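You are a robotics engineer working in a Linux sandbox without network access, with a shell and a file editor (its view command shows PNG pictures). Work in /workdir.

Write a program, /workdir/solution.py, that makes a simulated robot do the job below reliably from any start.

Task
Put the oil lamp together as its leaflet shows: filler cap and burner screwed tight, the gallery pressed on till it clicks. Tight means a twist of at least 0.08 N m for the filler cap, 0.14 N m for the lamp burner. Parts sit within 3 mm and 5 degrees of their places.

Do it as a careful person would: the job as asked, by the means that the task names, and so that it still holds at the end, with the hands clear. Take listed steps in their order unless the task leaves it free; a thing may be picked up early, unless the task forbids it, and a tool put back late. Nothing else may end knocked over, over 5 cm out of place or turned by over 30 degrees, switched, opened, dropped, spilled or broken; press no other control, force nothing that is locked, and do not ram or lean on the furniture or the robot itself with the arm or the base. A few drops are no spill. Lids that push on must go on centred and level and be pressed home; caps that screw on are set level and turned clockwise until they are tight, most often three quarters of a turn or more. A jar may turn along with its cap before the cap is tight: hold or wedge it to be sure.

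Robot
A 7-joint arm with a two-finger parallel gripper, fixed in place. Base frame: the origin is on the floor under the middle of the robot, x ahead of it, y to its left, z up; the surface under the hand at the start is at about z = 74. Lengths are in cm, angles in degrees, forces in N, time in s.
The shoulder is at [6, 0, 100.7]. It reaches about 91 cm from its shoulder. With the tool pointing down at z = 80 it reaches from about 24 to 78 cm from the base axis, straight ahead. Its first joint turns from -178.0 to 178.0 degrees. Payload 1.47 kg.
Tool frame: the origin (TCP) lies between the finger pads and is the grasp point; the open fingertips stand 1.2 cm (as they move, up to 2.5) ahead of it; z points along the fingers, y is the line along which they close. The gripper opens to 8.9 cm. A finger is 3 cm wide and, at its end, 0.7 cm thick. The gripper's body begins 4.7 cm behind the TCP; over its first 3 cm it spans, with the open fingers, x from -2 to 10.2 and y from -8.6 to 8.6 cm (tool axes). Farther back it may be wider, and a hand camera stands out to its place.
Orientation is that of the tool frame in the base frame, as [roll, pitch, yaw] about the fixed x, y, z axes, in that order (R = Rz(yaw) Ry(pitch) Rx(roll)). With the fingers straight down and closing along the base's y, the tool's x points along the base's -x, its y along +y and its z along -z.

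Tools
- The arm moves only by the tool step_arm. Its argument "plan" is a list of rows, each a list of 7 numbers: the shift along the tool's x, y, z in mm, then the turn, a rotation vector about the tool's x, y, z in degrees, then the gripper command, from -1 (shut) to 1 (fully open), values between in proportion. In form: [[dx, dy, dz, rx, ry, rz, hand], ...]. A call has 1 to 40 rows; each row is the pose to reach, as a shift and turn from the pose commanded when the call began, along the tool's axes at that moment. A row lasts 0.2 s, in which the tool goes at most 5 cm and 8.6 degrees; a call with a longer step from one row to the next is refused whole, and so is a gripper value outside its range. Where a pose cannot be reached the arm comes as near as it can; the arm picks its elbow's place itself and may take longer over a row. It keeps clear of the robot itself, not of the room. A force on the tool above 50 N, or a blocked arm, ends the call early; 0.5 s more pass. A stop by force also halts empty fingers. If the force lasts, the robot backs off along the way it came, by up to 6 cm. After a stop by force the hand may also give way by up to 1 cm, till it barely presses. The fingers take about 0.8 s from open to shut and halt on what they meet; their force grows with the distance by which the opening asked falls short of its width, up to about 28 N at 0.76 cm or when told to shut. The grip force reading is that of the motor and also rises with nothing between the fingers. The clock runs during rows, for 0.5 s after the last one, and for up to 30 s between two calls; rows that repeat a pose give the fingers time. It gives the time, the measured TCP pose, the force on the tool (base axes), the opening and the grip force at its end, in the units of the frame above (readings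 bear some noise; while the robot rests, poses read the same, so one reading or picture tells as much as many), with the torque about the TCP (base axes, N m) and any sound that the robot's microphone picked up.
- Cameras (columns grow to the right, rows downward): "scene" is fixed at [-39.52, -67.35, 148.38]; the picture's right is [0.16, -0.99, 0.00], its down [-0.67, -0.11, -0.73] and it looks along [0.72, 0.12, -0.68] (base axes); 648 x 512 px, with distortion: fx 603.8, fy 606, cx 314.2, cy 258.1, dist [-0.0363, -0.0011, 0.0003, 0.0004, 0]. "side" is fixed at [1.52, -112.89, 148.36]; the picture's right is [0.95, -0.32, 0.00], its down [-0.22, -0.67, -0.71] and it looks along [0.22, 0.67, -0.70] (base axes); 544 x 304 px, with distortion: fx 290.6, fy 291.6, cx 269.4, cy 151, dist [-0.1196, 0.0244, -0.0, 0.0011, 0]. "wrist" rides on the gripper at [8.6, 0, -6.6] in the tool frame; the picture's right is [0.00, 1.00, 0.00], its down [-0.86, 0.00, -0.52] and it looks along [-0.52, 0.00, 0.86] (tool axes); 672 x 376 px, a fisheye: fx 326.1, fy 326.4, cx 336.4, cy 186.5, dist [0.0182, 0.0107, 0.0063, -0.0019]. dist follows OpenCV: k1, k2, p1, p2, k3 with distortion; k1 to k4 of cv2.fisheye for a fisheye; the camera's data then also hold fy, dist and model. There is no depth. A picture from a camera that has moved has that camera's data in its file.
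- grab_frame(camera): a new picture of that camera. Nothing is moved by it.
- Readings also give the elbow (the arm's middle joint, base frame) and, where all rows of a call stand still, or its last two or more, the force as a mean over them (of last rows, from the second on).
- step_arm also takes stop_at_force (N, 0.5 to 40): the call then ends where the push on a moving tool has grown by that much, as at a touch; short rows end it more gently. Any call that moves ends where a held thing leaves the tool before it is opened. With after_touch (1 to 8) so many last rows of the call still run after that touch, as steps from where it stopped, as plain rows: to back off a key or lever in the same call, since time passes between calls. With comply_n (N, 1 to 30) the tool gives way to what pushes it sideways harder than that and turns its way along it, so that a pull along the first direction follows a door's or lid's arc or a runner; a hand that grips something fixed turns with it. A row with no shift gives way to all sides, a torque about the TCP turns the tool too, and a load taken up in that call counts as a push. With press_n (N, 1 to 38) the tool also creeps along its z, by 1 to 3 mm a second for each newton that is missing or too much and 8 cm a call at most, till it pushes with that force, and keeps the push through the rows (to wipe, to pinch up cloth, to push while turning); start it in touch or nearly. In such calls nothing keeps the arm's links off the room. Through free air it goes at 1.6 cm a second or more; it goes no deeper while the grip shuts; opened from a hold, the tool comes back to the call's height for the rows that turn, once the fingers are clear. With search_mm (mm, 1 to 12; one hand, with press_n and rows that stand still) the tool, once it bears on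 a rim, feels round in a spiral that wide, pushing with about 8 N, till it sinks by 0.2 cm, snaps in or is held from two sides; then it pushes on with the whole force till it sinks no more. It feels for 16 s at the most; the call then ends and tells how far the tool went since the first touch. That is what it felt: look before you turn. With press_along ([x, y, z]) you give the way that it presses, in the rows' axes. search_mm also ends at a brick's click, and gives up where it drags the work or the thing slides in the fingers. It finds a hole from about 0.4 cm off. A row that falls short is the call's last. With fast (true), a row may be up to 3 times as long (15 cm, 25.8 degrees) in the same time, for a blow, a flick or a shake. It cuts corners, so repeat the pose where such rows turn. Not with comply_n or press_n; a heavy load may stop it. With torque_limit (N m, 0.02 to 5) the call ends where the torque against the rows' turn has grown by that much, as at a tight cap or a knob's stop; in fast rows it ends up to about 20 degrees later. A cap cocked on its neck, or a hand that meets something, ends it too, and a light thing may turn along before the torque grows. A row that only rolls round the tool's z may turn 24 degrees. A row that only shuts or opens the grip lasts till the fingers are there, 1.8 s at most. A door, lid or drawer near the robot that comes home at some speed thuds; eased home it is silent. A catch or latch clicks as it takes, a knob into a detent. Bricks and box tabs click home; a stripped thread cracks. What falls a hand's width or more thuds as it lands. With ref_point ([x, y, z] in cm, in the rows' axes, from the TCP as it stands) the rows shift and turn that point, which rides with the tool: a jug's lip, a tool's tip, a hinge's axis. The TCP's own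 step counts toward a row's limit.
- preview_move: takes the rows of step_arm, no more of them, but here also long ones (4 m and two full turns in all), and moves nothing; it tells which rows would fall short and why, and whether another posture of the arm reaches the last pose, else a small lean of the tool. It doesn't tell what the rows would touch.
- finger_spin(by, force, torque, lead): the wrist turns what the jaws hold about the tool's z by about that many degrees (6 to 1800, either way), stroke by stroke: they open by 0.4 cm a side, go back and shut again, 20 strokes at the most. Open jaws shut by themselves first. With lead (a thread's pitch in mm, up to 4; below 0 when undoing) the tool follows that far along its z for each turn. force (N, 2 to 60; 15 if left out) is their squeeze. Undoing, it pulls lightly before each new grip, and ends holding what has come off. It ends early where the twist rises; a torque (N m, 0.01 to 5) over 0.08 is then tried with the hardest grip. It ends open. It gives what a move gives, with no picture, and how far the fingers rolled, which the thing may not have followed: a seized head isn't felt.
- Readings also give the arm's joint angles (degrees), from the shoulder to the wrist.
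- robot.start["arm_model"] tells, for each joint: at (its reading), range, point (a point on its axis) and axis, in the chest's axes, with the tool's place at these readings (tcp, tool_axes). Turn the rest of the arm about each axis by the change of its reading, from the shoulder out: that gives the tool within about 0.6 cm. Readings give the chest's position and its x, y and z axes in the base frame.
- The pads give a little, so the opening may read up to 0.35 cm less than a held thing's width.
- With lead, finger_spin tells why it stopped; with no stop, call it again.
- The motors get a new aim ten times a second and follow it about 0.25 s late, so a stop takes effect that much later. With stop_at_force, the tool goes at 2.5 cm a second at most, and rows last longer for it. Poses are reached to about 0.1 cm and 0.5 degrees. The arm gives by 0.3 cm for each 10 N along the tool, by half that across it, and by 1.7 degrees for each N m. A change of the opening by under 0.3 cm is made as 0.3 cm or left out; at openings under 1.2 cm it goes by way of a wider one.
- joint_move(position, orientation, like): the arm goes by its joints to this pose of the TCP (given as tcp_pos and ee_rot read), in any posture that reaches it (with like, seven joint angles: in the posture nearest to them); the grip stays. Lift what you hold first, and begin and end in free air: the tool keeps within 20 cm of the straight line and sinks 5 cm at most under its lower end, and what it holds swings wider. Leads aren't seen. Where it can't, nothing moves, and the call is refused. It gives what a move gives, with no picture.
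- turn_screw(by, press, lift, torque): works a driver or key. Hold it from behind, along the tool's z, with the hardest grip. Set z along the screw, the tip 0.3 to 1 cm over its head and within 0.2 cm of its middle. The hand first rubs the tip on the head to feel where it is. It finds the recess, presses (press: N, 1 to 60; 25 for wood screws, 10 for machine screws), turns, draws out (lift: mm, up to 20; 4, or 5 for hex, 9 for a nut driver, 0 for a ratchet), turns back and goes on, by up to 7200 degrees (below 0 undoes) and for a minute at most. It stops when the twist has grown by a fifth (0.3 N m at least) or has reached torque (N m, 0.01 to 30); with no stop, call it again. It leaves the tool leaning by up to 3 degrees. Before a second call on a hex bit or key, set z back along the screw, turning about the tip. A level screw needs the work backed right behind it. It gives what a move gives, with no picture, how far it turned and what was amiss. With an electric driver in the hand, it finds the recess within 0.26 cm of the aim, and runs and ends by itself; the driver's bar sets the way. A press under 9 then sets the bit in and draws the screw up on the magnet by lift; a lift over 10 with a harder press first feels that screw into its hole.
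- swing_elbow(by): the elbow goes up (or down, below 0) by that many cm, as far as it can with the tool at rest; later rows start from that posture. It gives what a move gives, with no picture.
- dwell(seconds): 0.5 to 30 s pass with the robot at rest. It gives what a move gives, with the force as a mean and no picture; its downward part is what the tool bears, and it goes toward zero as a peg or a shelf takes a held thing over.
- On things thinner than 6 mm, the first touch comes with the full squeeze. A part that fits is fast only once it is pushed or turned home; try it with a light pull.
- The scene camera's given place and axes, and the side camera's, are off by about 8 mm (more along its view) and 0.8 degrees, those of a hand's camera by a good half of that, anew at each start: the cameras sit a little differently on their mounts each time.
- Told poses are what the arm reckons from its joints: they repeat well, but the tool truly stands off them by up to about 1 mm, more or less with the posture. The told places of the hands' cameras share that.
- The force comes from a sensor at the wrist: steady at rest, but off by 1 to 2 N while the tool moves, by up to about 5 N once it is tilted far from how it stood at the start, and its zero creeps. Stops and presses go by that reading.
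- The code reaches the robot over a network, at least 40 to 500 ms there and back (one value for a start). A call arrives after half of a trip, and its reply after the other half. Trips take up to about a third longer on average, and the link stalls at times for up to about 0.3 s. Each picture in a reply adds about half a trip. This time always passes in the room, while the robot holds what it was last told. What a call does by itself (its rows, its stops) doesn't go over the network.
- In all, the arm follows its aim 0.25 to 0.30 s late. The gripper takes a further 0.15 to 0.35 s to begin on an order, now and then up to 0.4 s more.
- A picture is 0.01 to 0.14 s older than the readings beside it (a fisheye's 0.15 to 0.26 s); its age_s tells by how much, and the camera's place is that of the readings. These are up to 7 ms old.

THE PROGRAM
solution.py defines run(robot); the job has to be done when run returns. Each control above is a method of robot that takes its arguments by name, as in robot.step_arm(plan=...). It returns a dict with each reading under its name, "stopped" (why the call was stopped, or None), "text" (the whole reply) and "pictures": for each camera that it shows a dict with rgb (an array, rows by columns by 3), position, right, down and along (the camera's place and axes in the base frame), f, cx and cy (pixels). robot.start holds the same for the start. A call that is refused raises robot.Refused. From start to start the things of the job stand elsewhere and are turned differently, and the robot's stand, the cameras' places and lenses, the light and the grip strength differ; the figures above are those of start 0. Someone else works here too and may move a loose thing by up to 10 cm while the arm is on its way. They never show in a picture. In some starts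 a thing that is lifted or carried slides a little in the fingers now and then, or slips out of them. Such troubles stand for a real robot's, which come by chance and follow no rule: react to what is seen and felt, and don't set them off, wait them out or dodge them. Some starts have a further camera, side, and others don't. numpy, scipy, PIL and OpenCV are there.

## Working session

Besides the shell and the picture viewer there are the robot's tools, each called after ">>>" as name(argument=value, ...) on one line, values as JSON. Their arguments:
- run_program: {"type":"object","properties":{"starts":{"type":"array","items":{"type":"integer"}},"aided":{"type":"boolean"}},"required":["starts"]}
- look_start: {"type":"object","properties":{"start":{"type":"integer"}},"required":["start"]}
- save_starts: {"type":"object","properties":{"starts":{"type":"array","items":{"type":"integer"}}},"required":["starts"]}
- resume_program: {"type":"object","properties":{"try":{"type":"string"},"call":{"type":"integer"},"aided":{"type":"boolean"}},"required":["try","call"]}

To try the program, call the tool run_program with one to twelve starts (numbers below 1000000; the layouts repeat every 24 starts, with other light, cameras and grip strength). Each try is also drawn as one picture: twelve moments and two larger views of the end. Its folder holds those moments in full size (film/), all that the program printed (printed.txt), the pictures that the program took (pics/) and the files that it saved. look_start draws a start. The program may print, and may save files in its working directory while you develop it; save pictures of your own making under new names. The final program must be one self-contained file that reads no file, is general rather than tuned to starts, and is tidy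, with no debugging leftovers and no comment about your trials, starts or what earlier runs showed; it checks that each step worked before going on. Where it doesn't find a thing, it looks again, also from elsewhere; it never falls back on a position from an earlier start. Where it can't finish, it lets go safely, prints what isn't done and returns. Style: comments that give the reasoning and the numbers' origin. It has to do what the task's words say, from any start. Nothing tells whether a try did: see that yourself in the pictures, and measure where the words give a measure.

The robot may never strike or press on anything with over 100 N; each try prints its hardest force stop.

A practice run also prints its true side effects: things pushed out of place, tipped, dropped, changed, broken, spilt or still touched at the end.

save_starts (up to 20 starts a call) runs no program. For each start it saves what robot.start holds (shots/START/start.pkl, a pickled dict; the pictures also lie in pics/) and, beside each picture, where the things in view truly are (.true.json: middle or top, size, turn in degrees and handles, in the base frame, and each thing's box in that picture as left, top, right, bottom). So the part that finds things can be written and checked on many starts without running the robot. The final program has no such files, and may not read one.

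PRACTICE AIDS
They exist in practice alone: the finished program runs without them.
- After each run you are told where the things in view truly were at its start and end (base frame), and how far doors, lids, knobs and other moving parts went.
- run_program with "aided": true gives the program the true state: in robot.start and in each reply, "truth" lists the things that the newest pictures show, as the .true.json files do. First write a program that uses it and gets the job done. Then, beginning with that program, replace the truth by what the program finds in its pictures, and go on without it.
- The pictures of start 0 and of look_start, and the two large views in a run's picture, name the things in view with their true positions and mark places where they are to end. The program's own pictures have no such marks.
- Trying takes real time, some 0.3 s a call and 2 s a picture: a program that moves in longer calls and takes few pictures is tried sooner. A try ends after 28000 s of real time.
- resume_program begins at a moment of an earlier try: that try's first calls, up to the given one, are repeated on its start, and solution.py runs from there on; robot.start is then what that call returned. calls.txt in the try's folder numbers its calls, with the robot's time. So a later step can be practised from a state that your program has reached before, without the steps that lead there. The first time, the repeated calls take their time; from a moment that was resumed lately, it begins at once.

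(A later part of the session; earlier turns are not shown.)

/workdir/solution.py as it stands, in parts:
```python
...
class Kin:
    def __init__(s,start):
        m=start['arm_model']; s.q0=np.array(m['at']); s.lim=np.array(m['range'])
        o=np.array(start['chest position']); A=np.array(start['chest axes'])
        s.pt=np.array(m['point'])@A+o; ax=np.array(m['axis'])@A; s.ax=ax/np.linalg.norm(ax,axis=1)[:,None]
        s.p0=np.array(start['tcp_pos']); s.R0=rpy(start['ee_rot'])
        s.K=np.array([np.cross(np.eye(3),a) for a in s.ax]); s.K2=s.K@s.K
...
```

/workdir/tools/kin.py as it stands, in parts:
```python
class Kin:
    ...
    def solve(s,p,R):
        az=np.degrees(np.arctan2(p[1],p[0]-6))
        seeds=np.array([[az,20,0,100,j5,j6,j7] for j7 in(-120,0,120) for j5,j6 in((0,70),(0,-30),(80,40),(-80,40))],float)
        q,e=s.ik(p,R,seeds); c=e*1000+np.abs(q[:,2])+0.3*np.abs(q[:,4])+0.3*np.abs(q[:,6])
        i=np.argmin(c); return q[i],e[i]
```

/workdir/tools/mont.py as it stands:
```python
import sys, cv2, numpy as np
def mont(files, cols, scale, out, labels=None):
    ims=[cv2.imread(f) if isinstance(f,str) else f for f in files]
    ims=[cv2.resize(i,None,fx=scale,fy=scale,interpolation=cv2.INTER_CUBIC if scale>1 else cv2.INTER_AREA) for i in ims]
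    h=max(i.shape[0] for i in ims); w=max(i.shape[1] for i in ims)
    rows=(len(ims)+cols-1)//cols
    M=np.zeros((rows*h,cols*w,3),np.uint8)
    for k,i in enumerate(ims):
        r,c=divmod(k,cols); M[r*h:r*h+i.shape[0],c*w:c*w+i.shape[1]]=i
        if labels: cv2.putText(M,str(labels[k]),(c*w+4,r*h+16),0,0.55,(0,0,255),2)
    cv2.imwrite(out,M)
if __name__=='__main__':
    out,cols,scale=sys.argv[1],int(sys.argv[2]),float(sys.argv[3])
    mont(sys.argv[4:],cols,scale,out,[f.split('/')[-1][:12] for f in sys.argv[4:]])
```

View /workdir/v/a.png

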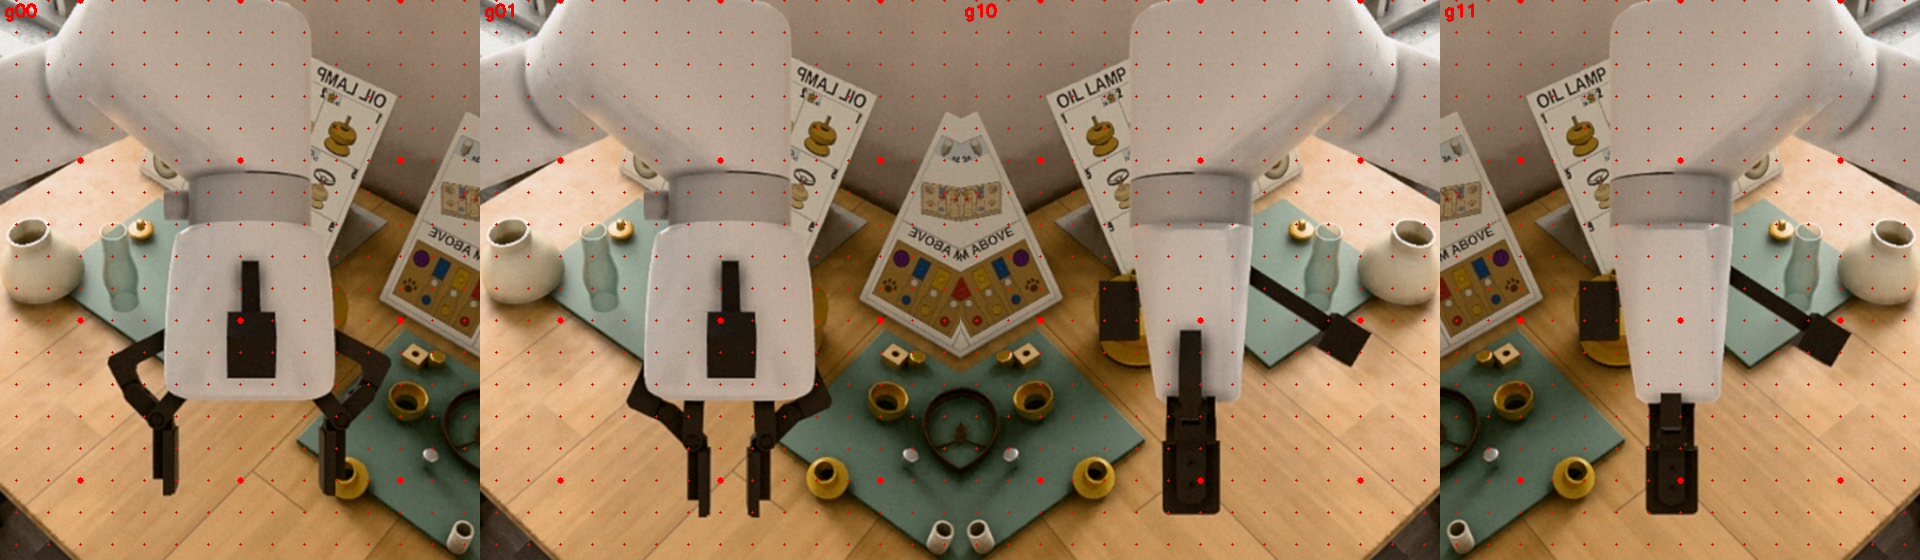

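```bash
mkdir -p /workdir/src && cd /workdir
python3 - <<'E'
import pickle,numpy as np
from scipy.spatial.transform import Rotation as Rot
for i in [0,1,2,4,5,21,30]:
    d=pickle.load(open(f'/workdir/shots/{i}/start.pkl','rb')); w=d['pictures']['wrist']
    R=Rot.from_euler('xyz',d['ee_rot'],degrees=True).as_matrix()
    print(i,(R.T@(w['position']-d['tcp_pos'])).round(2),(R.T@w['along']).round(4),(R.T@w['right']).round(4),w['fy'],w['dist'],d['pictures']['scene']['f'])
E
cat > src/a_head.py <<'E'
"""Put an oil lamp together in the order of its leaflet."""
import cv2
import numpy as np
from scipy.spatial.transform import Rotation

UP = np.array([0.0, 0.0, 1.0])


def unit(v):
    v = np.asarray(v, float)
    return v / (np.linalg.norm(v, axis=-1, keepdims=True) + 1e-12)


def turn(axis, degrees):
    return Rotation.from_rotvec(unit(axis) * np.radians(degrees)).as_matrix()


def heading(degrees):
    return np.array([np.cos(np.radians(degrees)), np.sin(np.radians(degrees)), 0.0])


def angle(a, b):
    return float(np.degrees(np.arccos(np.clip(unit(a) @ unit(b), -1, 1))))


def swing(a, b):
    """The shortest rotation that takes direction a to direction b."""
    axis = np.cross(a, b)
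    if np.linalg.norm(axis) < 1e-9:
        axis = np.cross(a, [0.6, 0.8, 0.0] if abs(a[2]) > 0.5 else UP)
    return turn(axis, angle(a, b))
E
cat > src/c_vision.py <<'E'


class Shape:
    """A turned part: its closed outline of (radius, height), counterclockwise."""

    CELL = 0.04

    def __init__(self, outline, clear=False):
        self.outline = np.array(outline, float)
        self.clear = clear
        self.radius, self.height = self.outline.max(0)
        self.sides = np.roll(self.outline, -1, 0) - self.outline
        self.normals = unit(self.sides[:, ::-1] * [1, -1])
        self.sharp = (self.normals * np.roll(self.normals, 1, 0)).sum(1) < np.cos(np.radians(50))
        size = (np.array([self.height, self.radius]) / self.CELL).astype(int) + 4
        solid = np.zeros(size, np.uint8)
        cv2.fillPoly(solid, [np.round((self.outline / self.CELL + [0, 1]) * 16).astype(np.int32)], 1, shift=4)
        self.solid = cv2.erode(solid, np.ones((3, 3), np.uint8)).astype(bool)

    def hides(self, points, eye):
        """Which points the part hides from the eye, all in the part's own frame."""
        rays = unit(eye - points)
        middle = np.array([0, 0, self.height / 2]) - points
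        along = (middle * rays).sum(1)
        chord = self.radius ** 2 + self.height ** 2 / 4 - (middle ** 2).sum(1) + along ** 2
        near = np.flatnonzero((chord > 0) & (along + np.sqrt(np.abs(chord)) > 0))
        half = np.sqrt(chord[near])
        first, last = np.maximum(along[near] - half, 0.1), along[near] + half
        steps = first[:, None] + (last - first)[:, None] * np.linspace(0, 1, 48) ** 1.5
        x, y, z = (points[near, k, None] + rays[near, k, None] * steps for k in range(3))
        rows, columns = self.solid.shape
        row = np.clip(z / self.CELL + 1.5, 0, rows - 1).astype(int)
        column = np.minimum(np.sqrt(x * x + y * y) / self.CELL + 0.5, columns - 1).astype(int)
        hidden = np.zeros(len(points), bool)
        hidden[near] = self.solid[row, column].any(1)
        return hidden

    def edges(self, eye, gap):
        """Points on the rims and contours that the eye sees, their tangents and outward normals."""
        far, bearing = np.hypot(eye[0], eye[1]) + 1e-6, np.arctan2(eye[1], eye[0])

        def spun(rz, phi):
            return np.stack([rz[:, 0] * np.cos(phi + bearing), rz[:, 0] * np.sin(phi + bearing), rz[:, 1]], 1)

        def spread(counts):
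            index = np.repeat(np.arange(len(counts)), counts)
            return index, (np.arange(len(index)) - (np.cumsum(counts) - counts)[index] + 0.5) / counts[index]

        # A rim shows where one of its two faces turns away, or where it is a sharp crease.
        k, share = spread(np.ceil(2 * np.pi * self.outline[:, 0] / gap).astype(int))
        phi, rz = share * 2 * np.pi, self.outline[k]
        sight = np.stack([far * np.cos(phi) - rz[:, 0], eye[2] - rz[:, 1]], 1)
        a, b = (self.normals[k] * sight).sum(1), (self.normals[k - 1] * sight).sum(1)
        keep = (a * b < 0) | (self.sharp[k] & ((a > 0) | self.clear))
        k, phi, rz, a, b = k[keep], phi[keep], rz[keep], a[keep], b[keep]
        points, tangents = [spun(rz, phi)], [spun(np.tile([1.0, 0.0], (len(k), 1)), phi + np.pi / 2)]
        outward = [spun(self.normals[k] + self.normals[k - 1], phi) * (a * b < 0)[:, None]]
        # A wall's contour lies where the line of sight grazes it.
        k, share = spread(np.round(np.linalg.norm(self.sides, axis=1) / gap).astype(int))
        rz, n = self.outline[k] + self.sides[k] * share[:, None], self.normals[k]
        cosine = (n[:, 0] * rz[:, 0] - n[:, 1] * (eye[2] - rz[:, 1])) / (n[:, 0] * far + 1e-9)
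        keep = (np.abs(cosine) < 1) & (n[:, 0] > 0.05)
        for sign in (1, -1):
            phi = sign * np.arccos(cosine[keep])
            points.append(spun(rz[keep], phi))
            tangents.append(spun(unit(self.sides[k[keep]]), phi))
            outward.append(spun(n[keep], phi))
        points, tangents, outward = map(np.concatenate, (points, tangents, outward))
        seen = np.ones(len(points), bool) if self.clear else ~self.hides(points, eye)
        return points[seen], tangents[seen], outward[seen]


class Body:
    """A shape at a place: the middle of its underside, and the direction of its axis."""

    def __init__(self, shape, base, axis=UP):
        self.shape, self.base, self.axis = shape, np.array(base, float), unit(axis)
        self.frame = swing(UP, self.axis)

    def at(self, height):
        return self.base + self.axis * height

    @property
    def middle(self):
        return self.at(self.shape.height / 2)

    def moved(self, rotation, shift):
        return Body(self.shape, rotation @ self.base + shift, rotation @ self.axis)

    def local(self, points):
        return (points - self.base) @ self.frame

    def hides(self, points, eye):
        return self.shape.hides(self.local(points), self.local(eye))

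    def edges(self, eye, gap):
        points, tangents, outward = self.shape.edges(self.local(eye), gap)
        return points @ self.frame.T + self.base, tangents @ self.frame.T, outward @ self.frame.T


class View:
    """A picture with its camera; `mount` corrects the told place and axes of the camera."""

    def __init__(self, picture, mount=np.zeros(6)):
        self.lens = {k: picture.get(k) for k in ("f", "fy", "cx", "cy", "dist", "model")}
        self.told = np.array(picture["position"], float), np.array([picture[k] for k in ("right", "down", "along")])
        self.image = cv2.GaussianBlur(picture["rgb"].astype(np.float32), (0, 0), 0.6)
        self.light = cv2.GaussianBlur(self.image.mean(2), (0, 0), 4) + 25
        self.blocked = np.zeros(self.light.shape, np.uint8)
        self.correct(mount)

    def correct(self, mount):
        position, axes = self.told
        self.eye = position + mount[:3] @ axes
        self.axes = Rotation.from_rotvec(mount[3:]).as_matrix().T @ axes

    def project(self, points):
        x, y, z = np.moveaxis((points - self.eye) @ self.axes.T, -1, 0)
        k = self.lens["dist"]
        if self.lens["model"] == "fisheye":
            r = np.sqrt(x * x + y * y) + 1e-9
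            theta = np.minimum(np.arctan2(r, z), 1.5)
            t = theta * theta
            scale = theta * (1 + t * (k[0] + t * (k[1] + t * (k[2] + t * k[3])))) / r
        else:
            z = np.maximum(z, 1e-3)
            t = np.minimum((x * x + y * y) / (z * z), 2.0)
            scale = (1 + t * (k[0] + t * k[1])) / z
        return np.stack([self.lens["f"] * x * scale + self.lens["cx"], self.lens["fy"] * y * scale + self.lens["cy"]], -1)

    def shows(self, pixels, border=4):
        rows, columns = self.blocked.shape
        u, v = pixels[..., 0], pixels[..., 1]
        inside = (u > border) & (u < columns - border) & (v > border) & (v < rows - border)
        return inside & (self.blocked[np.clip(v, 0, rows - 1).astype(int), np.clip(u, 0, columns - 1).astype(int)] == 0)

    def pixel_size(self, point):
        return np.linalg.norm(point - self.eye) / self.lens["f"]

    def outline(self, body, others=(), gap=3.0):
        """Visible edge points of a body: in space, in the picture, their normals there, and which are contours."""
        points, tangents, outward = body.edges(self.eye, gap * self.pixel_size(body.middle))
        pixels = self.project(points)
        keep = self.shows(pixels)
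        for other in others:
            if not other.shape.clear and keep.any():
                keep[keep] = ~other.hides(points[keep], self.eye)
        points, pixels, outward = points[keep], pixels[keep], outward[keep]
        normals = unit(self.project(points + 0.01 * tangents[keep]) - pixels)[:, ::-1] * [1, -1]
        normals[((self.project(points + 0.01 * outward) - pixels) * normals).sum(1) < 0] *= -1
        return points, pixels, normals, outward.any(1)

    def find_edges(self, pixels, normals, reach):
        """Along each normal, the offset in pixels of the likeliest edge, and how far to trust it."""
        steps = np.arange(-2 * np.ceil(reach) - 4, 2 * np.ceil(reach) + 5) / 2
        lines = pixels[:, None] + normals[:, None] * steps[:, None]
        beside = normals[:, None, ::-1] * [1.2, -1.2]
        colours = sum(sample(self.image, lines + k * beside) for k in (-1, 0, 1)) / 3
        change = colours[:, 2:] - colours[:, :-2]
        # Shadows and highlights change the brightness alone, so a change of hue counts more.
        tint = unit(colours[:, 1:-1] + 10)
        brighter = (change * tint).sum(2)
        strength = np.sqrt(brighter ** 2 + 6 * np.maximum((change ** 2).sum(2) - brighter ** 2, 0))
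        strength /= sample(self.light, pixels[:, None])
        a, b, c = strength[:, :-2], strength[:, 1:-1], strength[:, 2:]
        offsets = steps[2:-2] + 0.25 * (a - c) / np.minimum(a - 2 * b + c, -1e-9)
        trust = b * b / (b * b + 0.12 ** 2)
        merit = np.where((b >= a) & (b > c), trust * b ** 0.3 * np.exp(-(steps[2:-2] / reach) ** 2), 0)
        best = np.arange(len(pixels)), merit.argmax(1)
        found = merit[best] > 0
        return np.where(found, offsets[best], 0), trust[best] * found

    def leverage(self, points, pixels, normals):
        """Pixels along the normal for each cm that a point moves along x, y and z."""
        moved = self.project(points[:, None] + 0.01 * np.eye(3))
        return ((moved - pixels[:, None]) * normals[:, None]).sum(2) / 0.01


def sample(image, pixels):
    pixels = np.asarray(pixels, np.float32)
    return cv2.remap(image, pixels, None, cv2.INTER_LINEAR, borderMode=cv2.BORDER_REPLICATE)
E
cat > tools/dev.py <<'E'
import sys,pickle,glob,json,os,time
sys.path.insert(0,'/workdir/tools')
from mont import mont
for f in sorted(glob.glob('/workdir/src/[a-y]_*.py')): exec(compile(open(f).read(),f,'exec'))
np.set_printoptions(precision=3,suppress=True,linewidth=170)
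def crop(view,bodies,c,half,n=400,others=(),draw=True):
    d=unit(c-view.eye); r=unit(np.cross(d,UP)); up=np.cross(r,d)
    u,v=np.meshgrid(np.linspace(-half,half,n),np.linspace(half,-half,n))
    im=cv2.remap(view.image[:,:,::-1].copy(),view.project(c+u[...,None]*r+v[...,None]*up).astype(np.float32),None,cv2.INTER_CUBIC)
    im=np.clip(im*min(2.0,120/im.mean()),0,255).astype(np.uint8)
    for b in bodies if draw else []:
        P,_,_,con=view.outline(b,[o for o in list(bodies)+list(others) if o is not b],gap=2.5)
        q=P-view.eye; q=view.eye+q*(np.linalg.norm(c-view.eye)/(q@d))[:,None]-c
        for x,y,k in zip((q@r+half)/2/half*(n-1),(half-q@up)/2/half*(n-1),con): cv2.circle(im,(int(round(x)),int(round(y))),1,(255,0,255) if k else (255,255,0),-1)
    return im
E
cat > tools/fit0.py <<'E'
exec(open('/workdir/tools/dev.py').read())
import re
D={}
for r in ['004','005']:
    for f in glob.glob(f'runs/{r}_start1/*.pkl'): D[r+os.path.basename(f)[:-4]]=pickle.load(open(f,'rb'))
truth={t['name']:t for c in ['scene','side'] for t in json.load(open(f'shots/1/pics/000_{c}.true.json'))['things']}
# feature based calibration as an independent reference
from scipy.optimize import least_squares
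names=sorted(D); V=[View(D[n]['pic']) for n in names]
def rays(v,uv):
    K=np.array([[v.lens['f'],0,v.lens['cx']],[0,v.lens['fy'],v.lens['cy']],[0,0,1]])
    x=cv2.fisheye.undistortPoints(uv[None].astype(np.float64),K,np.array(v.lens['dist'],float))[0]
    return unit(np.c_[x,np.ones(len(x))])
sift=cv2.SIFT_create(contrastThreshold=0.02,enable_precise_upscale=True); F=[]
for n,v in zip(names,V):
    g=cv2.cvtColor(D[n]['pic']['rgb'],cv2.COLOR_RGB2GRAY); m=np.full(g.shape,255,np.uint8); m[250:,90:230]=0; m[250:,440:580]=0
    k,d=sift.detectAndCompute(g,m); F.append((rays(v,np.array([x.pt for x in k])),d))
bf=cv2.BFMatcher(); M=[]
for i in range(len(V)):
    for j in range(i):
        if not 3<np.linalg.norm(V[i].eye-V[j].eye)<35: continue
        m=[(a.queryIdx,a.trainIdx) for a,b in bf.knnMatch(F[i][1],F[j][1],2) if a.distance<0.65*b.distance]
        if len(m)>8: m=np.array(m); M.append((i,j,F[i][0][m[:,0]],F[j][0][m[:,1]]))
def res(x):
    for v in V: v.correct(x)
    o=[]
    for i,j,a,b in M:
        a=a@V[i].axes; b=b@V[j].axes; t=unit(V[j].eye-V[i].eye)
        o.append((np.cross(a,b)@t)/np.sqrt((np.cross(t,a)**2).sum(1)+(np.cross(t,b)**2).sum(1))*326)
    return np.concatenate(o)
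x=np.zeros(6)
for s in [5,1,0.4]:
    x=least_squares(res,x,loss='cauchy',f_scale=s,x_scale=[1,1,1,.03,.03,.03]).x; r=res(x); print(len(M),len(r),x[:3],np.degrees(x[3:]),np.median(np.abs(r)))
pickle.dump(x,open('v/mount1.pkl','wb'))
E
time python3 tools/fit0.py
```

```text
0 [ 8.67 -0.02 -6.63] [-5.166e-01 -7.000e-04  8.562e-01] [-6.e-04  1.e+00  3.e-04] 326.4 [ 0.0182  0.0107  0.0063 -0.0019] 603.8
1 [ 8.65 -0.03 -6.66] [-0.517   0.0013  0.8559] [ 7.0e-04  1.0e+00 -1.1e-03] 326.4 [ 0.0182  0.0107  0.0063 -0.0019] 674.8
2 [ 8.63  0.02 -6.66] [-0.5179  0.0017  0.8554] [ 6.0e-04  1.0e+00 -1.5e-03] 326.4 [ 0.0182  0.0107  0.0063 -0.0019] 626.6
4 [ 8.63  0.01 -6.64] [-5.168e-01  4.000e-04  8.561e-01] [ 1.e-04  1.e+00 -6.e-04] 326.4 [ 0.0182  0.0107  0.0063 -0.0019] 674.8
5 [ 8.66 -0.05 -6.67] [-5.165e-01  3.000e-04  8.563e-01] [-5.e-04  1.e+00 -8.e-04] 326.4 [ 0.0182  0.0107  0.0063 -0.0019] 595.7
21 [ 8.68  0.03 -6.66] [-5.184e-01 -3.000e-04  8.551e-01] [3.e-04 1.e+00 5.e-04] 326.4 [ 0.0182  0.0107  0.0063 -0.0019] 628.7
30 [ 8.49 -0.05 -6.39] [-0.5174 -0.0017  0.8558] [-0.0012  1.      0.0012] 326.4 [ 0.0182  0.0107  0.0063 -0.0019] 674.8
411 13186 [ 0.126 -0.317  0.024] [-0.283  0.166  0.021] 0.4124789230960736
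411 13186 [ 0.131 -0.328  0.029] [-0.228  0.158  0.038] 0.4029269856667739
411 13186 [ 0.127 -0.326  0.029] [-0.219  0.155  0.044] 0.40197854879051387
real	0m5.448s
user	0m7.617s
sys	0m0.581s
```

```bash
cd /workdir && python3 - <<'E'
exec(open('/workdir/tools/dev.py').read())
o=[]
for i in range(44):
    d=pickle.load(open(f'/workdir/shots/{i}/start.pkl','rb')); w=d['pictures']['wrist']
    R=Rotation.from_euler('xyz',d['ee_rot'],degrees=True).as_matrix()
    o.append(R.T@(w['position']-d['tcp_pos']))
o=np.array(o); print(o.mean(0),o.std(0),[(i,x.round(2)) for i,x in enumerate(o) if np.abs(x-np.median(o,0)).max()>0.1])
o=[]
for f in sorted(glob.glob('runs/00[45]_start1/*.pkl')):
    d=pickle.load(open(f,'rb')); w=d['pic']; x=d['R'].T@(w['position']-d['p']); o.append([*x,*(d['R'].T@w['along']),*(d['R'].T@w['right'])])
    if np.abs(x-[8.65,0,-6.65]).max()>0.1: print(f,x)
o=np.array(o); print(np.median(o,0),1.48*np.median(np.abs(o-np.median(o,0)),0))
E
```

```text
[ 8.635 -0.009 -6.641] [0.038 0.035 0.044] [(30, array([ 8.49, -0.05, -6.39]))]
[ 8.648 -0.04  -6.659 -0.517  0.001  0.856  0.001  1.    -0.001] [0.02  0.022 0.024 0.001 0.001 0.    0.001 0.    0.001]
```

```bash
cd /workdir && cat >> src/c_vision.py <<'E'


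def fit(body, views, others=(), reaches=(6, 4, 3, 2, 2), slack=(1, 1, 1, 20, 20), axes=np.eye(3)):
    """Move a body till its edges meet those in the views.

    `slack` is how far it may be off: cm along the columns of `axes`, then degrees about the first two.
    """
    prior = np.diag(1 / np.r_[slack[:3], np.radians(slack[3:])] ** 2)
    total = np.zeros(5)
    for reach in reaches:
        normal, right = prior.copy(), -prior @ total
        for view in views:
            rows, offsets, weights, _ = edge_rows(body, view, others, reach)
            rows = np.c_[rows[:, :3] @ axes, rows[:, 3:] @ axes[:, :2]]
            normal += rows.T @ (rows * weights[:, None])
            right += rows.T @ (offsets * weights)
        step = np.linalg.solve(normal, right)
        total += step
        rotation = Rotation.from_rotvec(axes[:, :2] @ step[3:]).as_matrix()
        body = body.moved(rotation, body.middle - rotation @ body.middle + axes @ step[:3])
    return body


def edge_rows(body, view, others, reach):
    """Linear equations from a shift and a turn about the body's middle to the offsets of its edges."""
    points, pixels, normals, _ = view.outline(body, others)
    if len(points) < 5:
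        return np.zeros((0, 6)), np.zeros(0), np.zeros(0), np.zeros((0, 3))
    offsets, trust = view.find_edges(pixels, normals, reach)
    lever = view.leverage(points, pixels, normals)
    # Neighbouring edge points err alike, so each counts as good to one pixel only.
    weights = trust / (1 + (offsets / (0.45 * reach)) ** 2)
    return np.c_[lever, np.cross(points - body.middle, lever)], offsets, weights, points
E
cat > src/b_parts.py <<'E'


OUTLINES = {
    "font": [(0, 0), (6.0, 0), (6.0, 0.4), (5.0, 1.0), (3.4, 1.7), (1.6, 2.2), (1.6, 3.0), (3.9, 3.9), (6.2, 5.4), (6.2, 7.2), (4.4, 8.0), (1.85, 8.5), (1.85, 9.7), (0.78, 9.7), (0.78, 13.6), (0.58, 13.6), (0.58, 10), (0, 10)],
    "neck": [(0, 0), (0.75, 0), (0.75, 1.3), (0, 1.3)],
    "cap": [(0, 1.4), (0.8, 1.4), (0.8, 0), (1.1, 0), (1.1, 1.65), (0.95, 1.8), (0, 1.8)],
    "wick": [(0.85, 0), (1.15, 0), (1.15, 4), (0.85, 4)],
    "burner": [(1.95, 0), (2.45, 0), (2.45, 1.4), (2.6, 1.4), (2.6, 1.6), (1.45, 1.6), (1.45, 4.7), (1.25, 4.7), (1.25, 1.3), (1.95, 1.3)],
    "ring": [(6.0, 0.5), (6.9, 0.5), (6.9, 2.0), (6.65, 2.0), (6.65, 0.8), (6.0, 0.8)],
    "hub": [(1.5, 0), (2.4, 0), (2.4, 0.25), (1.5, 0.25)],
    "gallery": [(1.5, 0), (1.9, 0), (1.9, 1.2), (2.55, 1.2), (2.55, 3.0), (2.3, 3.0), (2.3, 1.6), (1.5, 1.6)],
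    "spreader": [(0, 0), (0.5, 0), (0.5, 1.4), (0.75, 1.4), (0.75, 1.9), (0.95, 2.0), (0.95, 3.25), (0.8, 3.4), (0, 3.4)],
    "chimney": [(0, 0), (2.15, 0), (2.15, 2.5), (2.45, 4.0), (2.6, 5.5), (2.45, 7.3), (1.9, 10.5), (1.85, 14.5), (0, 14.5)],
    "shade": [(6.2, 0), (6.5, 0), (6.4, 2.0), (5.9, 4.2), (4.8, 6.2), (3.2, 7.4), (3.2, 9.0), (2.85, 9.0), (2.85, 7.2), (5.6, 4.1)],
    "cover": [(0, 0), (1.5, 0), (1.5, 0.7), (2.2, 0.7), (2.2, 1.0), (0.7, 1.4), (0.7, 2.6), (0, 2.8)],
}
E
cat > tools/fit1.py <<'E'
exec(open('/workdir/tools/dev.py').read())
D={}
for r in ['004','005']:
    for f in sorted(glob.glob(f'runs/{r}_start1/*.pkl')): D[r+os.path.basename(f)[:-4]]=pickle.load(open(f,'rb'))
truth={t['name'].split()[-1]:t for c in ['scene','side'] for t in json.load(open(f'shots/1/pics/000_{c}.true.json'))['things']}
mount=pickle.load(open('v/mount1.pkl','rb'))
V={n:View(D[n]['pic'],mount) for n in D}
for v in V.values(): v.blocked[250:,100:228]=1; v.blocked[250:,442:575]=1
B={}
for n in OUTLINES:
    t=truth.get(n) or truth['ring' if n=='hub' else 'font']
    base=np.array([*t['centre'][:2],75.0 if t['foot_top_z'][0]>74.5 else 74.0])
    if n=='neck': base=base+heading(t['yaw'])*4.2+UP*7.9
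    B[n]=Body(Shape(OUTLINES[n],clear=n=='chimney'),base)
def refine(n,lock=()):
    b=B[n]; oth=[B[k] for k in B if k!=n and k!='hub']
    vs={k:v for k,v in V.items() if np.linalg.norm(v.eye-b.middle)<(34 if b.shape.radius>2.58 else 27) and len(v.outline(b,oth)[0])>40}
    b=fit(b,vs.values(),oth,slack=(1,1,0.001,.01,.01))
    O0=b.shape.outline.copy(); O=O0.copy(); m=len(O)
    for reach in (4,3,2,2,1.5,1.5,1.5,1.5):
        nv=len(vs); N=2*m+3*nv
        H=np.zeros((N,N)); g=np.zeros(N)
        pr=np.ones((m,2))/0.15**2; pr[O0[:,0]==0,0]=1e8; pr[(O0[:,1]==0)&(n!='neck'),1]=1e8
        H[:2*m,:2*m]=np.diag(pr.ravel()); g[:2*m]=-(pr*(O-O0)).ravel()
        for k in range(m):
            for c in (0,1):
                if O0[k,c]==O0[(k+1)%m,c]:
                    e=np.zeros(N); e[2*k+c]=1; e[2*((k+1)%m)+c]=-1; H+=np.outer(e,e)*1e6
        H[2*m:,2*m:]=np.eye(3*nv)/0.04**2
        if reach==4: off=np.zeros((nv,3))
        g[2*m:]=-off.ravel()/0.04**2
        for i,v in enumerate(vs.values()):
            bb=Body(b.shape,b.base+off[i])
            rows,o,w,P=edge_rows(bb,v,oth,reach); L=bb.local(P); rz=np.c_[np.hypot(L[:,0],L[:,1]),L[:,2]]; rad=unit(L*[1,1,0])
            S=b.shape.sides; t=np.clip(((rz[:,None]-O)*S).sum(2)/(S*S).sum(1),0,1); k=np.linalg.norm(rz[:,None]-O-t[...,None]*S,axis=2).argmin(1); ii=np.arange(len(k)); t=t[ii,k]
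            A=np.zeros((len(k),N)); dr=(rows[:,:3]*rad).sum(1); dz=rows[:,2]
            for kk,ww in((k,1-t),((k+1)%m,t)): A[ii,2*kk]+=dr*ww; A[ii,2*kk+1]+=dz*ww
            A[:,2*m+3*i:2*m+3*i+3]=rows[:,:3]
            H+=A.T@(A*w[:,None]); g+=A.T@(o*w)
        x=np.linalg.solve(H,g); O=O+x[:2*m].reshape(m,2); O[O0[:,0]==0,0]=0; off+=x[2*m:].reshape(nv,3)
        b=Body(Shape(np.maximum(O,[0,0]) if n!='neck' else O-[0,O[:,1].min()],b.shape.clear),b.base+(UP*O[:,1].min() if n=='neck' else 0)); O=b.shape.outline.copy()
    t=truth.get(n) or truth['ring' if n=='hub' else 'font']
    print(n,len(vs),'pos-truth',(b.base-[*t['centre'][:2],74]).round(2),'mean off',off.mean(0).round(2),[tuple(x) for x in O.round(2).tolist()])
    B[n]=b
    ks=sorted(range(nv),key=lambda i:np.linalg.norm(list(vs.values())[i].eye-b.middle))[:6]
    el=lambda i:unit(list(vs.values())[i].eye-b.middle)[2]
    ks=[min(range(nv),key=el),ks[0]]
    return [crop(list(vs.values())[i],[Body(b.shape,b.base+off[i])],b.middle,1.1*np.hypot(b.shape.radius,b.shape.height/2),330,oth) for i in ks]
ims=[]
for n in sys.argv[1:] or OUTLINES: ims+=refine(n)
mont(ims,6,1,'v/a.png')
E
time python3 tools/fit1.py
```

```text
font 17 pos-truth [0.02 0.02 0.  ] mean off [-0.01  0.03 -0.  ] [(0.0, 0.0), (5.97, 0.0), (5.97, 0.53), (5.01, 1.01), (3.41, 1.72), (1.78, 2.18), (1.78, 2.82), (3.78, 3.66), (6.17, 5.26), (6.17, 7.39), (4.73, 7.99), (1.87, 8.47), (1.87, 9.81), (0.79, 9.81), (0.79, 13.53), (0.56, 13.53), (0.56, 10.0), (0.0, 10.0)]
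neck 6 pos-truth [-4.27 -1.36  7.94] mean off [-0.03 -0.02 -0.  ] [(0.0, 0.0), (0.79, 0.0), (0.79, 1.21), (0.0, 1.21)]
cap 15 pos-truth [-0.03  0.01  1.  ] mean off [0.01 0.   0.01] [(0.0, 1.4), (0.8, 1.4), (0.8, 0.0), (1.07, 0.0), (1.07, 1.58), (0.91, 1.81), (0.0, 1.81)]
wick 9 pos-truth [0.02 0.02 1.  ] mean off [ 0.   -0.01  0.  ] [(0.87, 0.0), (1.16, 0.0), (1.16, 4.0), (0.87, 4.0)]
burner 17 pos-truth [-0.05  0.07  1.  ] mean off [0.01 0.03 0.04] [(1.8, 0.0), (2.41, 0.0), (2.42, 1.39), (2.61, 1.39), (2.61, 1.44), (1.47, 1.44), (1.47, 4.65), (1.23, 4.66), (1.23, 1.25), (1.8, 1.25)]
ring 18 pos-truth [-0.02  0.04  1.  ] mean off [ 0. -0.  0.] [(6.01, 0.67), (6.87, 0.67), (6.87, 1.97), (6.8, 1.99), (6.8, 0.68), (6.0, 0.68)]
hub 5 pos-truth [0.06 0.06 1.  ] mean off [-0.03  0.02  0.02] [(1.55, 0.0), (2.41, 0.0), (2.41, 0.31), (1.55, 0.31)]
gallery 16 pos-truth [-0.01  0.06  1.  ] mean off [ 0.02 -0.    0.03] [(1.54, 0.0), (1.85, 0.0), (1.85, 1.2), (2.55, 1.2), (2.56, 2.94), (2.28, 2.93), (2.28, 1.47), (1.53, 1.47)]
spreader 17 pos-truth [0.02 0.03 1.  ] mean off [-0.    0.01  0.01] [(0.0, 0.0), (0.49, 0.0), (0.49, 1.6), (0.78, 1.6), (0.78, 2.0), (0.94, 2.12), (0.94, 3.15), (0.75, 3.4), (0.0, 3.4)]
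chimney 4 pos-truth [0.05 0.02 1.  ] mean off [ 0.01  0.   -0.  ] [(0.0, 0.0), (2.18, 0.0), (2.18, 2.61), (2.47, 4.06), (2.63, 5.49), (2.46, 7.24), (1.93, 10.34), (1.82, 14.52), (0.0, 14.52)]
shade 7 pos-truth [0.01 0.07 1.  ] mean off [-0.   -0.01  0.02] [(6.16, 0.0), (6.49, 0.0), (6.47, 1.62), (5.98, 3.86), (4.81, 6.0), (3.25, 7.3), (3.25, 9.0), (2.89, 9.0), (2.89, 7.3), (5.6, 4.1)]
cover 2 pos-truth [0.03 0.05 1.  ] mean off [ 0.   -0.02  0.01] [(0.0, 0.0), (1.51, 0.0), (1.51, 0.9), (2.22, 0.9), (2.22, 0.92), (0.7, 1.2), (0.7, 2.59), (0.0, 2.8)]
real	0m5.783s
user	0m7.928s
sys	0m0.288s
```

View /workdir/v/a.png

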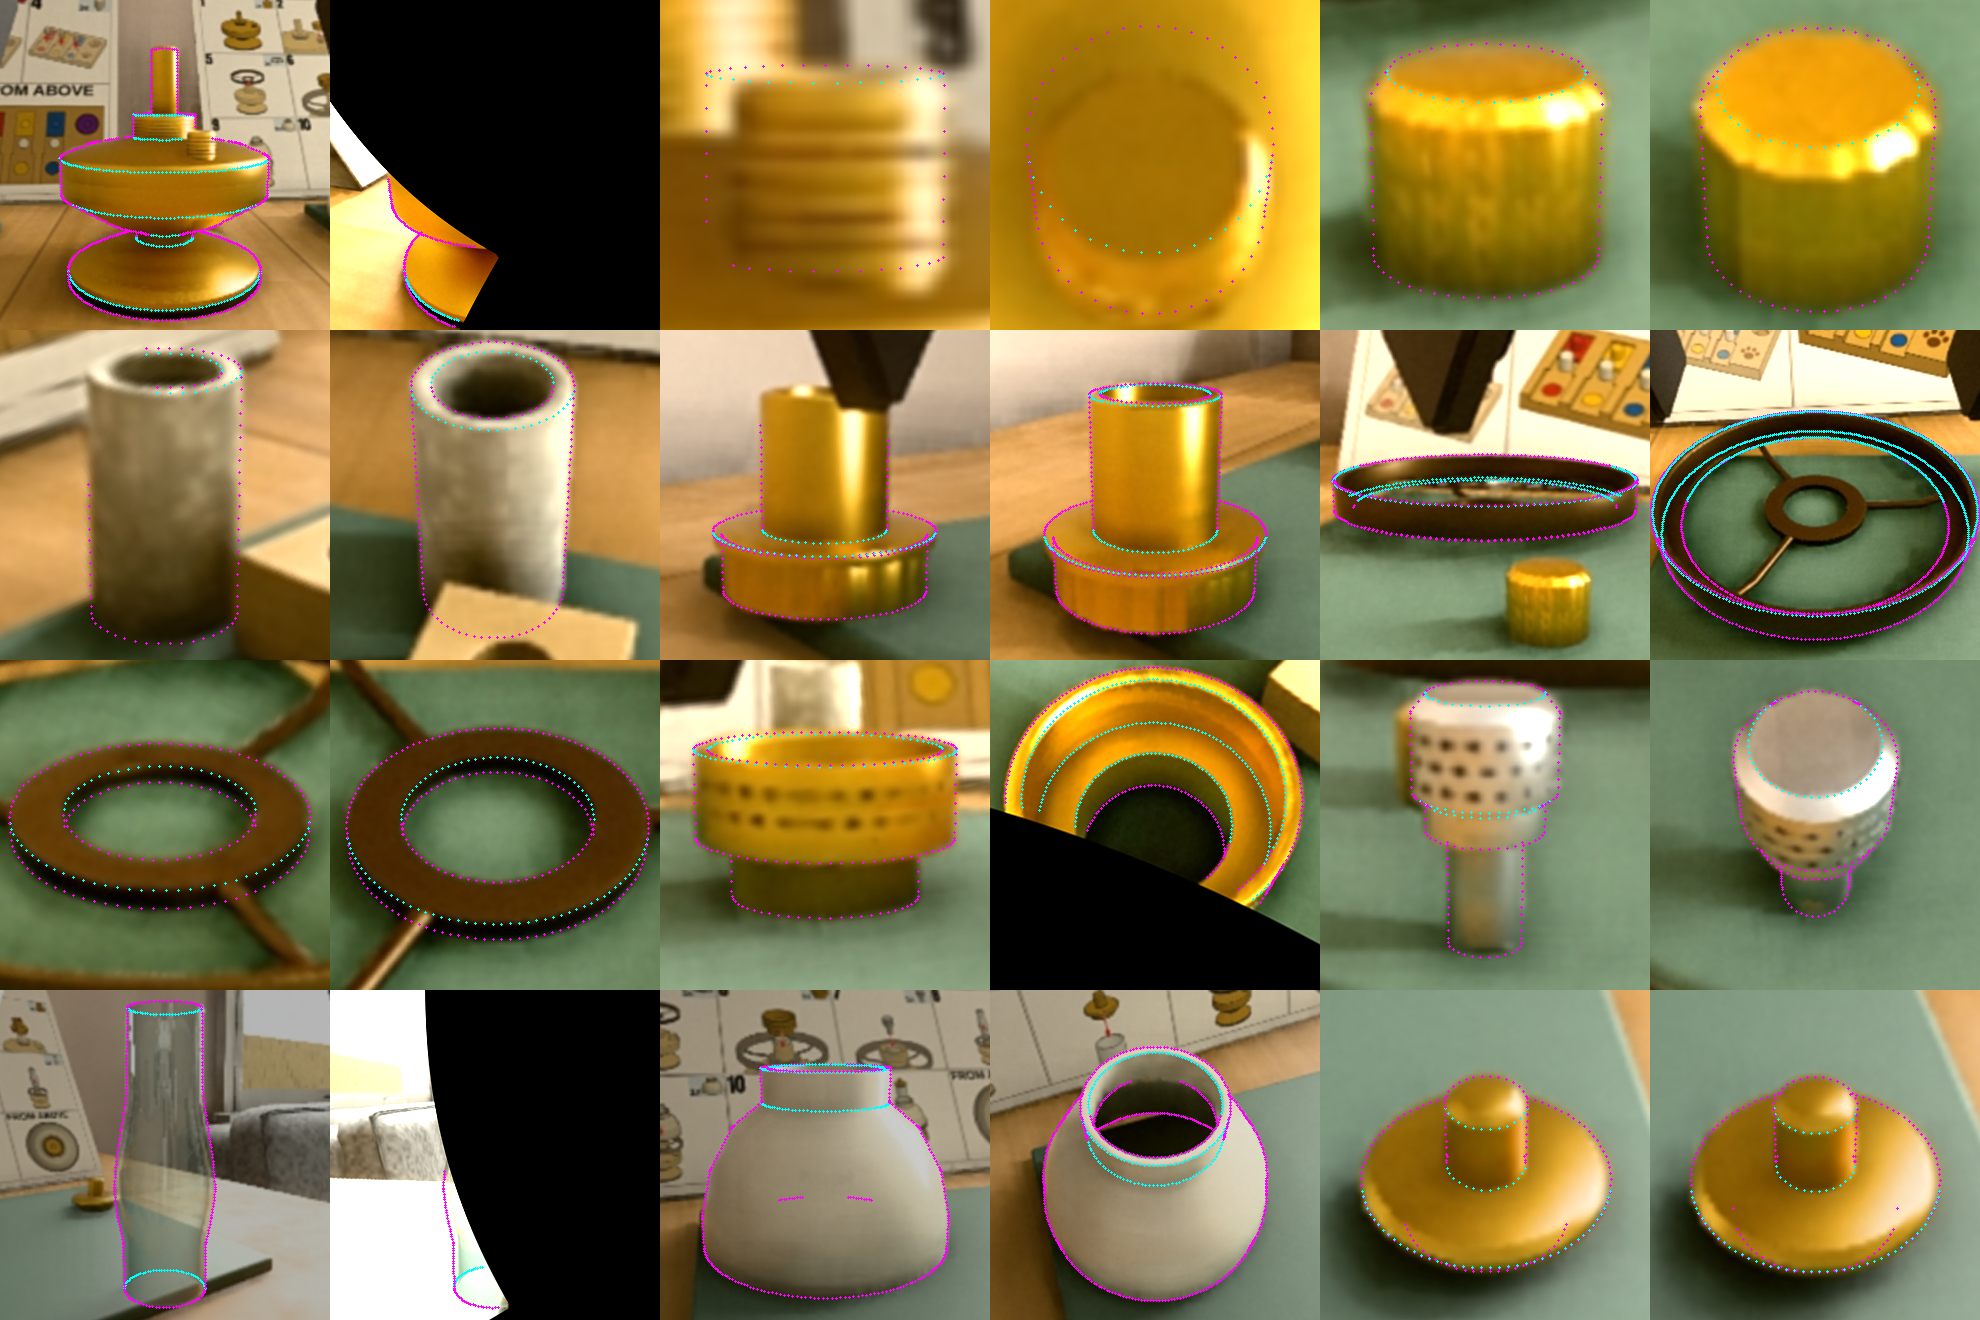

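```bash
cd /workdir && python3 - <<'E'
import re
s=open('src/c_vision.py').read()
a=s.index('        size = (np.array([self.height'); b=s.index('    def edges(self, eye, gap):')
s=s[:a]+'''
    def hides(self, points, eye):
        """Which points the part hides from the eye, all in the part's own frame."""
        rays = unit(eye - points)
        middle = np.array([0, 0, self.height / 2]) - points
        miss = (middle ** 2).sum(1) - np.maximum((middle * rays).sum(1), 0) ** 2
        near = np.flatnonzero(miss < self.radius ** 2 + self.height ** 2 / 4)
        (x, y, z), (dx, dy, dz) = points[near].T[..., None], rays[near].T[..., None]
        # Each side of the outline sweeps a cone, which a ray meets at the roots of a quadratic.
        (nr, nz), (r0, z0) = self.normals.T, self.outline.T
        level, climb = nr * r0 + nz * (z0 - z), -nz * dz
        a = nr ** 2 * (dx * dx + dy * dy) - climb ** 2
        b = nr ** 2 * (x * dx + y * dy) - level * climb
        square = b * b - a * (nr ** 2 * (x * x + y * y) - level ** 2)
        hidden = np.zeros(len(points), bool)
        for sign in (1, -1):
            t = (sign * np.sqrt(np.maximum(square, 0)) - b) / (a + 1e-12)
            dr, dh = np.hypot(x + t * dx, y + t * dy) - r0, z + t * dz - z0
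            share = (dr * self.sides[:, 0] + dh * self.sides[:, 1]) / (self.sides ** 2).sum(1)
            on_side = (np.abs(dr * nr + dh * nz) < 1e-3) & (share >= 0) & (share <= 1)
            hidden[near] |= (on_side & (t > 0.25)).any(1)
        return hidden

'''+s[b:]
s=s.replace("    CELL = 0.04\n\n","")
open('src/c_vision.py','w').write(s)
E
cat > src/e_arm.py <<'E'


FULL_OPENING = 8.88


def fingertip(opening):
    """How far the fingertips stand ahead of the TCP: they ride on parallel links 5.5 cm long."""
    return np.sqrt(5.5 ** 2 - (opening / 2 - 0.9) ** 2) - 3.0


class Arm:
    """The robot's calls, in base-frame poses, and its kinematics."""

    def __init__(self, robot):
        self.robot = robot
        self.opening = FULL_OPENING
        self.read(robot.start)
        model = robot.start["arm_model"]
        chest, chest_axes = np.array(robot.start["chest position"]), np.array(robot.start["chest axes"])
        self.limits = np.array(model["range"]).T
        self.zero = np.array(model["at"]), self.p, self.R
        self.pivots = np.array(model["point"]) @ chest_axes + chest
        self.hinges = unit(np.array(model["axis"]) @ chest_axes)
        self.shoulder = self.pivots[0]

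    def read(self, reply):
        self.p = np.array(reply["tcp_pos"], float)
        self.R = Rotation.from_euler("xyz", reply["ee_rot"], degrees=True).as_matrix()
        self.q = np.array(reply["joint angles"], float)
        self.width = reply["gripper_width"]
        self.force = np.array(reply["force"], float)
        self.reply = reply
        return reply

    def forward(self, q):
        """Tool poses, joint places and joint axes for rows of joint angles."""
        q0, p0, R0 = self.zero
        change = np.radians(np.atleast_2d(q) - q0)[..., None, None]
        R, t = np.tile(np.eye(3), (len(change), 1, 1)), np.zeros(3)
        pivots, hinges = [], []
        for j, (pivot, hinge) in enumerate(zip(self.pivots, self.hinges)):
            pivots.append(R @ pivot + t)
            hinges.append(R @ hinge)
            K = np.cross(np.eye(3), hinge)
            R = R @ (np.eye(3) + np.sin(change[:, j]) * K + (1 - np.cos(change[:, j])) * K @ K)
            t = pivots[-1] - R @ pivot
        return R @ p0 + t, R @ R0, np.stack(pivots, 1), np.stack(hinges, 1)

    def inverse(self, p, R, q, rounds=40):
        """Joint angles near rows q that give poses (p, R) with the elbow up, and which of them do."""
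        q = np.array(np.atleast_2d(q), float)
        for left in range(rounds, 0, -1):
            at, axes, pivots, hinges = self.forward(q)
            error = np.c_[(p - at) / 30, Rotation.from_matrix(R @ axes.transpose(0, 2, 1)).as_rotvec()]
            Jt = np.concatenate([np.cross(hinges, at[:, None] - pivots) / 30, hinges], 2)
            J = Jt.transpose(0, 2, 1)
            wish = -np.radians(q) * [0, 0, 0.2, 0, 0.02, 0, 0] * (left > 6)
            rest = error[..., None] - J @ wish[..., None]
            step = wish + (Jt @ np.linalg.solve(J @ Jt + 1e-3 * np.eye(6), rest))[..., 0]
            step *= np.minimum(1, 0.5 / (np.abs(step).max(1, keepdims=True) + 1e-9))
            q = np.clip(q + np.degrees(step), self.limits[0] + 8, self.limits[1] - 8)
        return q, np.linalg.norm(error, axis=1) < 0.003

    def postures(self, p, R):
        """A posture for each of the poses (p, R), and a cost that is infinite where there is none."""
        p, R = np.reshape(p, (-1, 3)), np.reshape(R, (-1, 3, 3))
        bearing = np.arctan2(p[:, 1] - self.shoulder[1], p[:, 0] - self.shoulder[0])
        seed = np.tile([0.0, 20, 0, 100, 0, 60, 0], (len(p), 1))
        seed[:, 0] = np.degrees(bearing)
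        # Start the last joint at the roll that the pose asks for.
        axes = self.forward(seed)[1]
        rest = Rotation.from_matrix(axes.transpose(0, 2, 1) @ R).as_quat()
        seed[:, 6] = (np.degrees(2 * np.arctan2(rest[:, 2], rest[:, 3])) + 180) % 360 - 180
        q, good = self.inverse(p, R, seed)
        # The arm is straight with its elbow joint at 157 degrees; near there it moves badly.
        stretch = np.maximum(q[:, 3] - 120, 0)
        cost = np.abs(q[:, 2]) / 60 + (q[:, 4] / 100) ** 2 + (q[:, 6] / 130) ** 4 + (stretch / 20) ** 2
        return q, np.where(good & (q[:, 3] < 147), cost, np.inf)

    def run(self, poses, **options):
        """Send rows that lead through the poses, given in the base frame."""
        hand = float(np.clip(2 * self.opening / FULL_OPENING - 1, -1, 1))
        plan = [[*map(float, self.R.T @ (p - self.p) * 10),
                 *map(float, Rotation.from_matrix(self.R.T @ R).as_rotvec(degrees=True)), hand] for p, R in poses]
        return self.read(self.robot.step_arm(plan=plan, **options))

    def move(self, p, R=None, stride=3.0, **options):
        """Go along a straight line in rows of at most `stride` cm."""
        swivel = Rotation.from_matrix(self.R.T @ (self.R if R is None else R)).as_rotvec()
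        rows = int(np.clip(np.ceil(max(np.linalg.norm(p - self.p) / stride, np.linalg.norm(swivel) / 0.12)), 1, 39))
        shares = np.r_[1:rows + 1, rows] / rows
        return self.run([(self.p + (p - self.p) * s, self.R @ Rotation.from_rotvec(swivel * s).as_matrix())
                         for s in shares], **options)

    def shift(self, by, **options):
        return self.move(self.p + by, **options)

    def grip(self, opening):
        self.opening = min(opening, FULL_OPENING)
        return self.run([(self.p, self.R)])
E
cat > tools/build.py <<'E'
import glob,sys
s=''.join(open(f).read() for f in sorted(glob.glob('/workdir/src/[a-y]_*.py')))
for f in sys.argv[1:]: s+='\n'+open(f).read()
open('/workdir/solution.py','w').write(s)
compile(s,'solution.py','exec')
E
cat > tools/xlib.py <<'E'
import pickle,time
np.set_printoptions(precision=3,suppress=True,linewidth=170)
DOWN=np.diag([1.,-1,-1])
def tool(az,tilt=0,roll=0): return turn(UP,az)@turn([0,1,0],-tilt)@DOWN@turn(UP,roll)
class X:
    def __init__(s,robot):
        s.r=robot; s.n=0
        if 'arm_model' not in robot.start:
            d=pickle.load(open('/workdir/shots/1/start.pkl','rb')); st=robot.start; robot.start=d; s.a=Arm(robot); robot.start=st; s.a.read(st)
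        else: s.a=Arm(robot)
    def say(s,tag):
        d=s.a.reply; extra={k:v for k,v in d.items() if k not in('text','tcp_pos','ee_rot','force','moment','gripper_width','grip_force','joint angles','elbow','chest position','chest axes','truth','pictures','clock','arm_model') and v is not None and 'joints allow' not in k}
        print(tag,'t',d['clock'],s.a.p,d['ee_rot'],'F',d['force'],'M',d['moment'],'w',d['gripper_width'],d['grip_force'],extra)
    def truth(s,*names):
        for t in s.a.reply.get('truth',[]):
            if t['name'].split()[-1] in names: print('   ',t['name'],t['centre'],t['yaw'],t['tilt'])
    def travel(s,p,R):
        a=s.a; q,c=a.postures(p,R); q=q[0]
        n=int(np.ceil(np.abs(q-a.q).max()/5))+1
        while True:
            P,Rs,_,_=a.forward(a.q+np.linspace(0,1,n+1)[:,None]*(q-a.q))
            if np.linalg.norm(np.diff(P,axis=0),axis=1).max()<4.3 and np.degrees(Rotation.from_matrix(Rs[1:]@Rs[:-1].transpose(0,2,1)).magnitude()).max()<7.6: break
            n+=2
        poses=list(zip(P[1:-1],Rs[1:-1]))+[(np.array(p,float),R)]*2
        for i in range(0,len(poses),40): a.run(poses[i:i+40])
        print('travel cost',c,'want',q.round(),'got',a.q,'err',a.p-p,a.reply['stopped'])
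    def shot(s,name,cam='wrist'):
        d=s.r.grab_frame(camera=cam); pic=d['pictures'][cam]
        pickle.dump(dict(pic=pic,p=s.a.p,R=s.a.R,truth={t['name']:t for t in d.get('truth',[])},w=s.a.width),open(f'{name}.pkl','wb'))
        return pic
E
cat > tools/x1.py <<'E'
def run(robot):
    x=X(robot); a=x.a
    font=np.array([65.92,-4.68,74]); neck=font+heading(-162)*4.5
    cap=np.array([57.47,26.01,75])
    R=tool(25,0,-60)
    a.grip(4); x.travel(cap+UP*12,R)
    for d in [(0.02,0,0),(0.02,0,0),(0.05,0,0),(-0.05,0,0),(0,0.03,0),(0,0.03,0),(0,-.06,0)]:
        a.shift(np.array(d)); pic=robot.grab_frame(camera='wrist')['pictures']['wrist']; print(d,a.p,pic['position'],pic['along'])
    a.move(cap+UP*(0.55+2.5),R); x.say('down'); x.shot('pre')
    a.grip(0); x.say('grip'); x.shot('held'); x.truth('cap')
    a.shift(UP*12); x.say('up')
    R=tool(18)
    x.travel(neck+UP*17,R); a.move(neck+UP*13.5,R); x.say('over'); x.shot('over'); x.truth('cap')
    a.shift(-UP*2.5,stride=0.15,stop_at_force=3); x.say('touch'); x.shot('touch'); x.truth('cap','font')
    for k in range(2):
        a.read(robot.finger_spin(by=360,force=15,torque=0.12,lead=2)); x.say('spin'); print(a.reply['text']); x.shot(f'spin{k}'); x.truth('cap','font')
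E
python3 tools/build.py tools/xlib.py tools/x1.py
```

```text
(no output)
```

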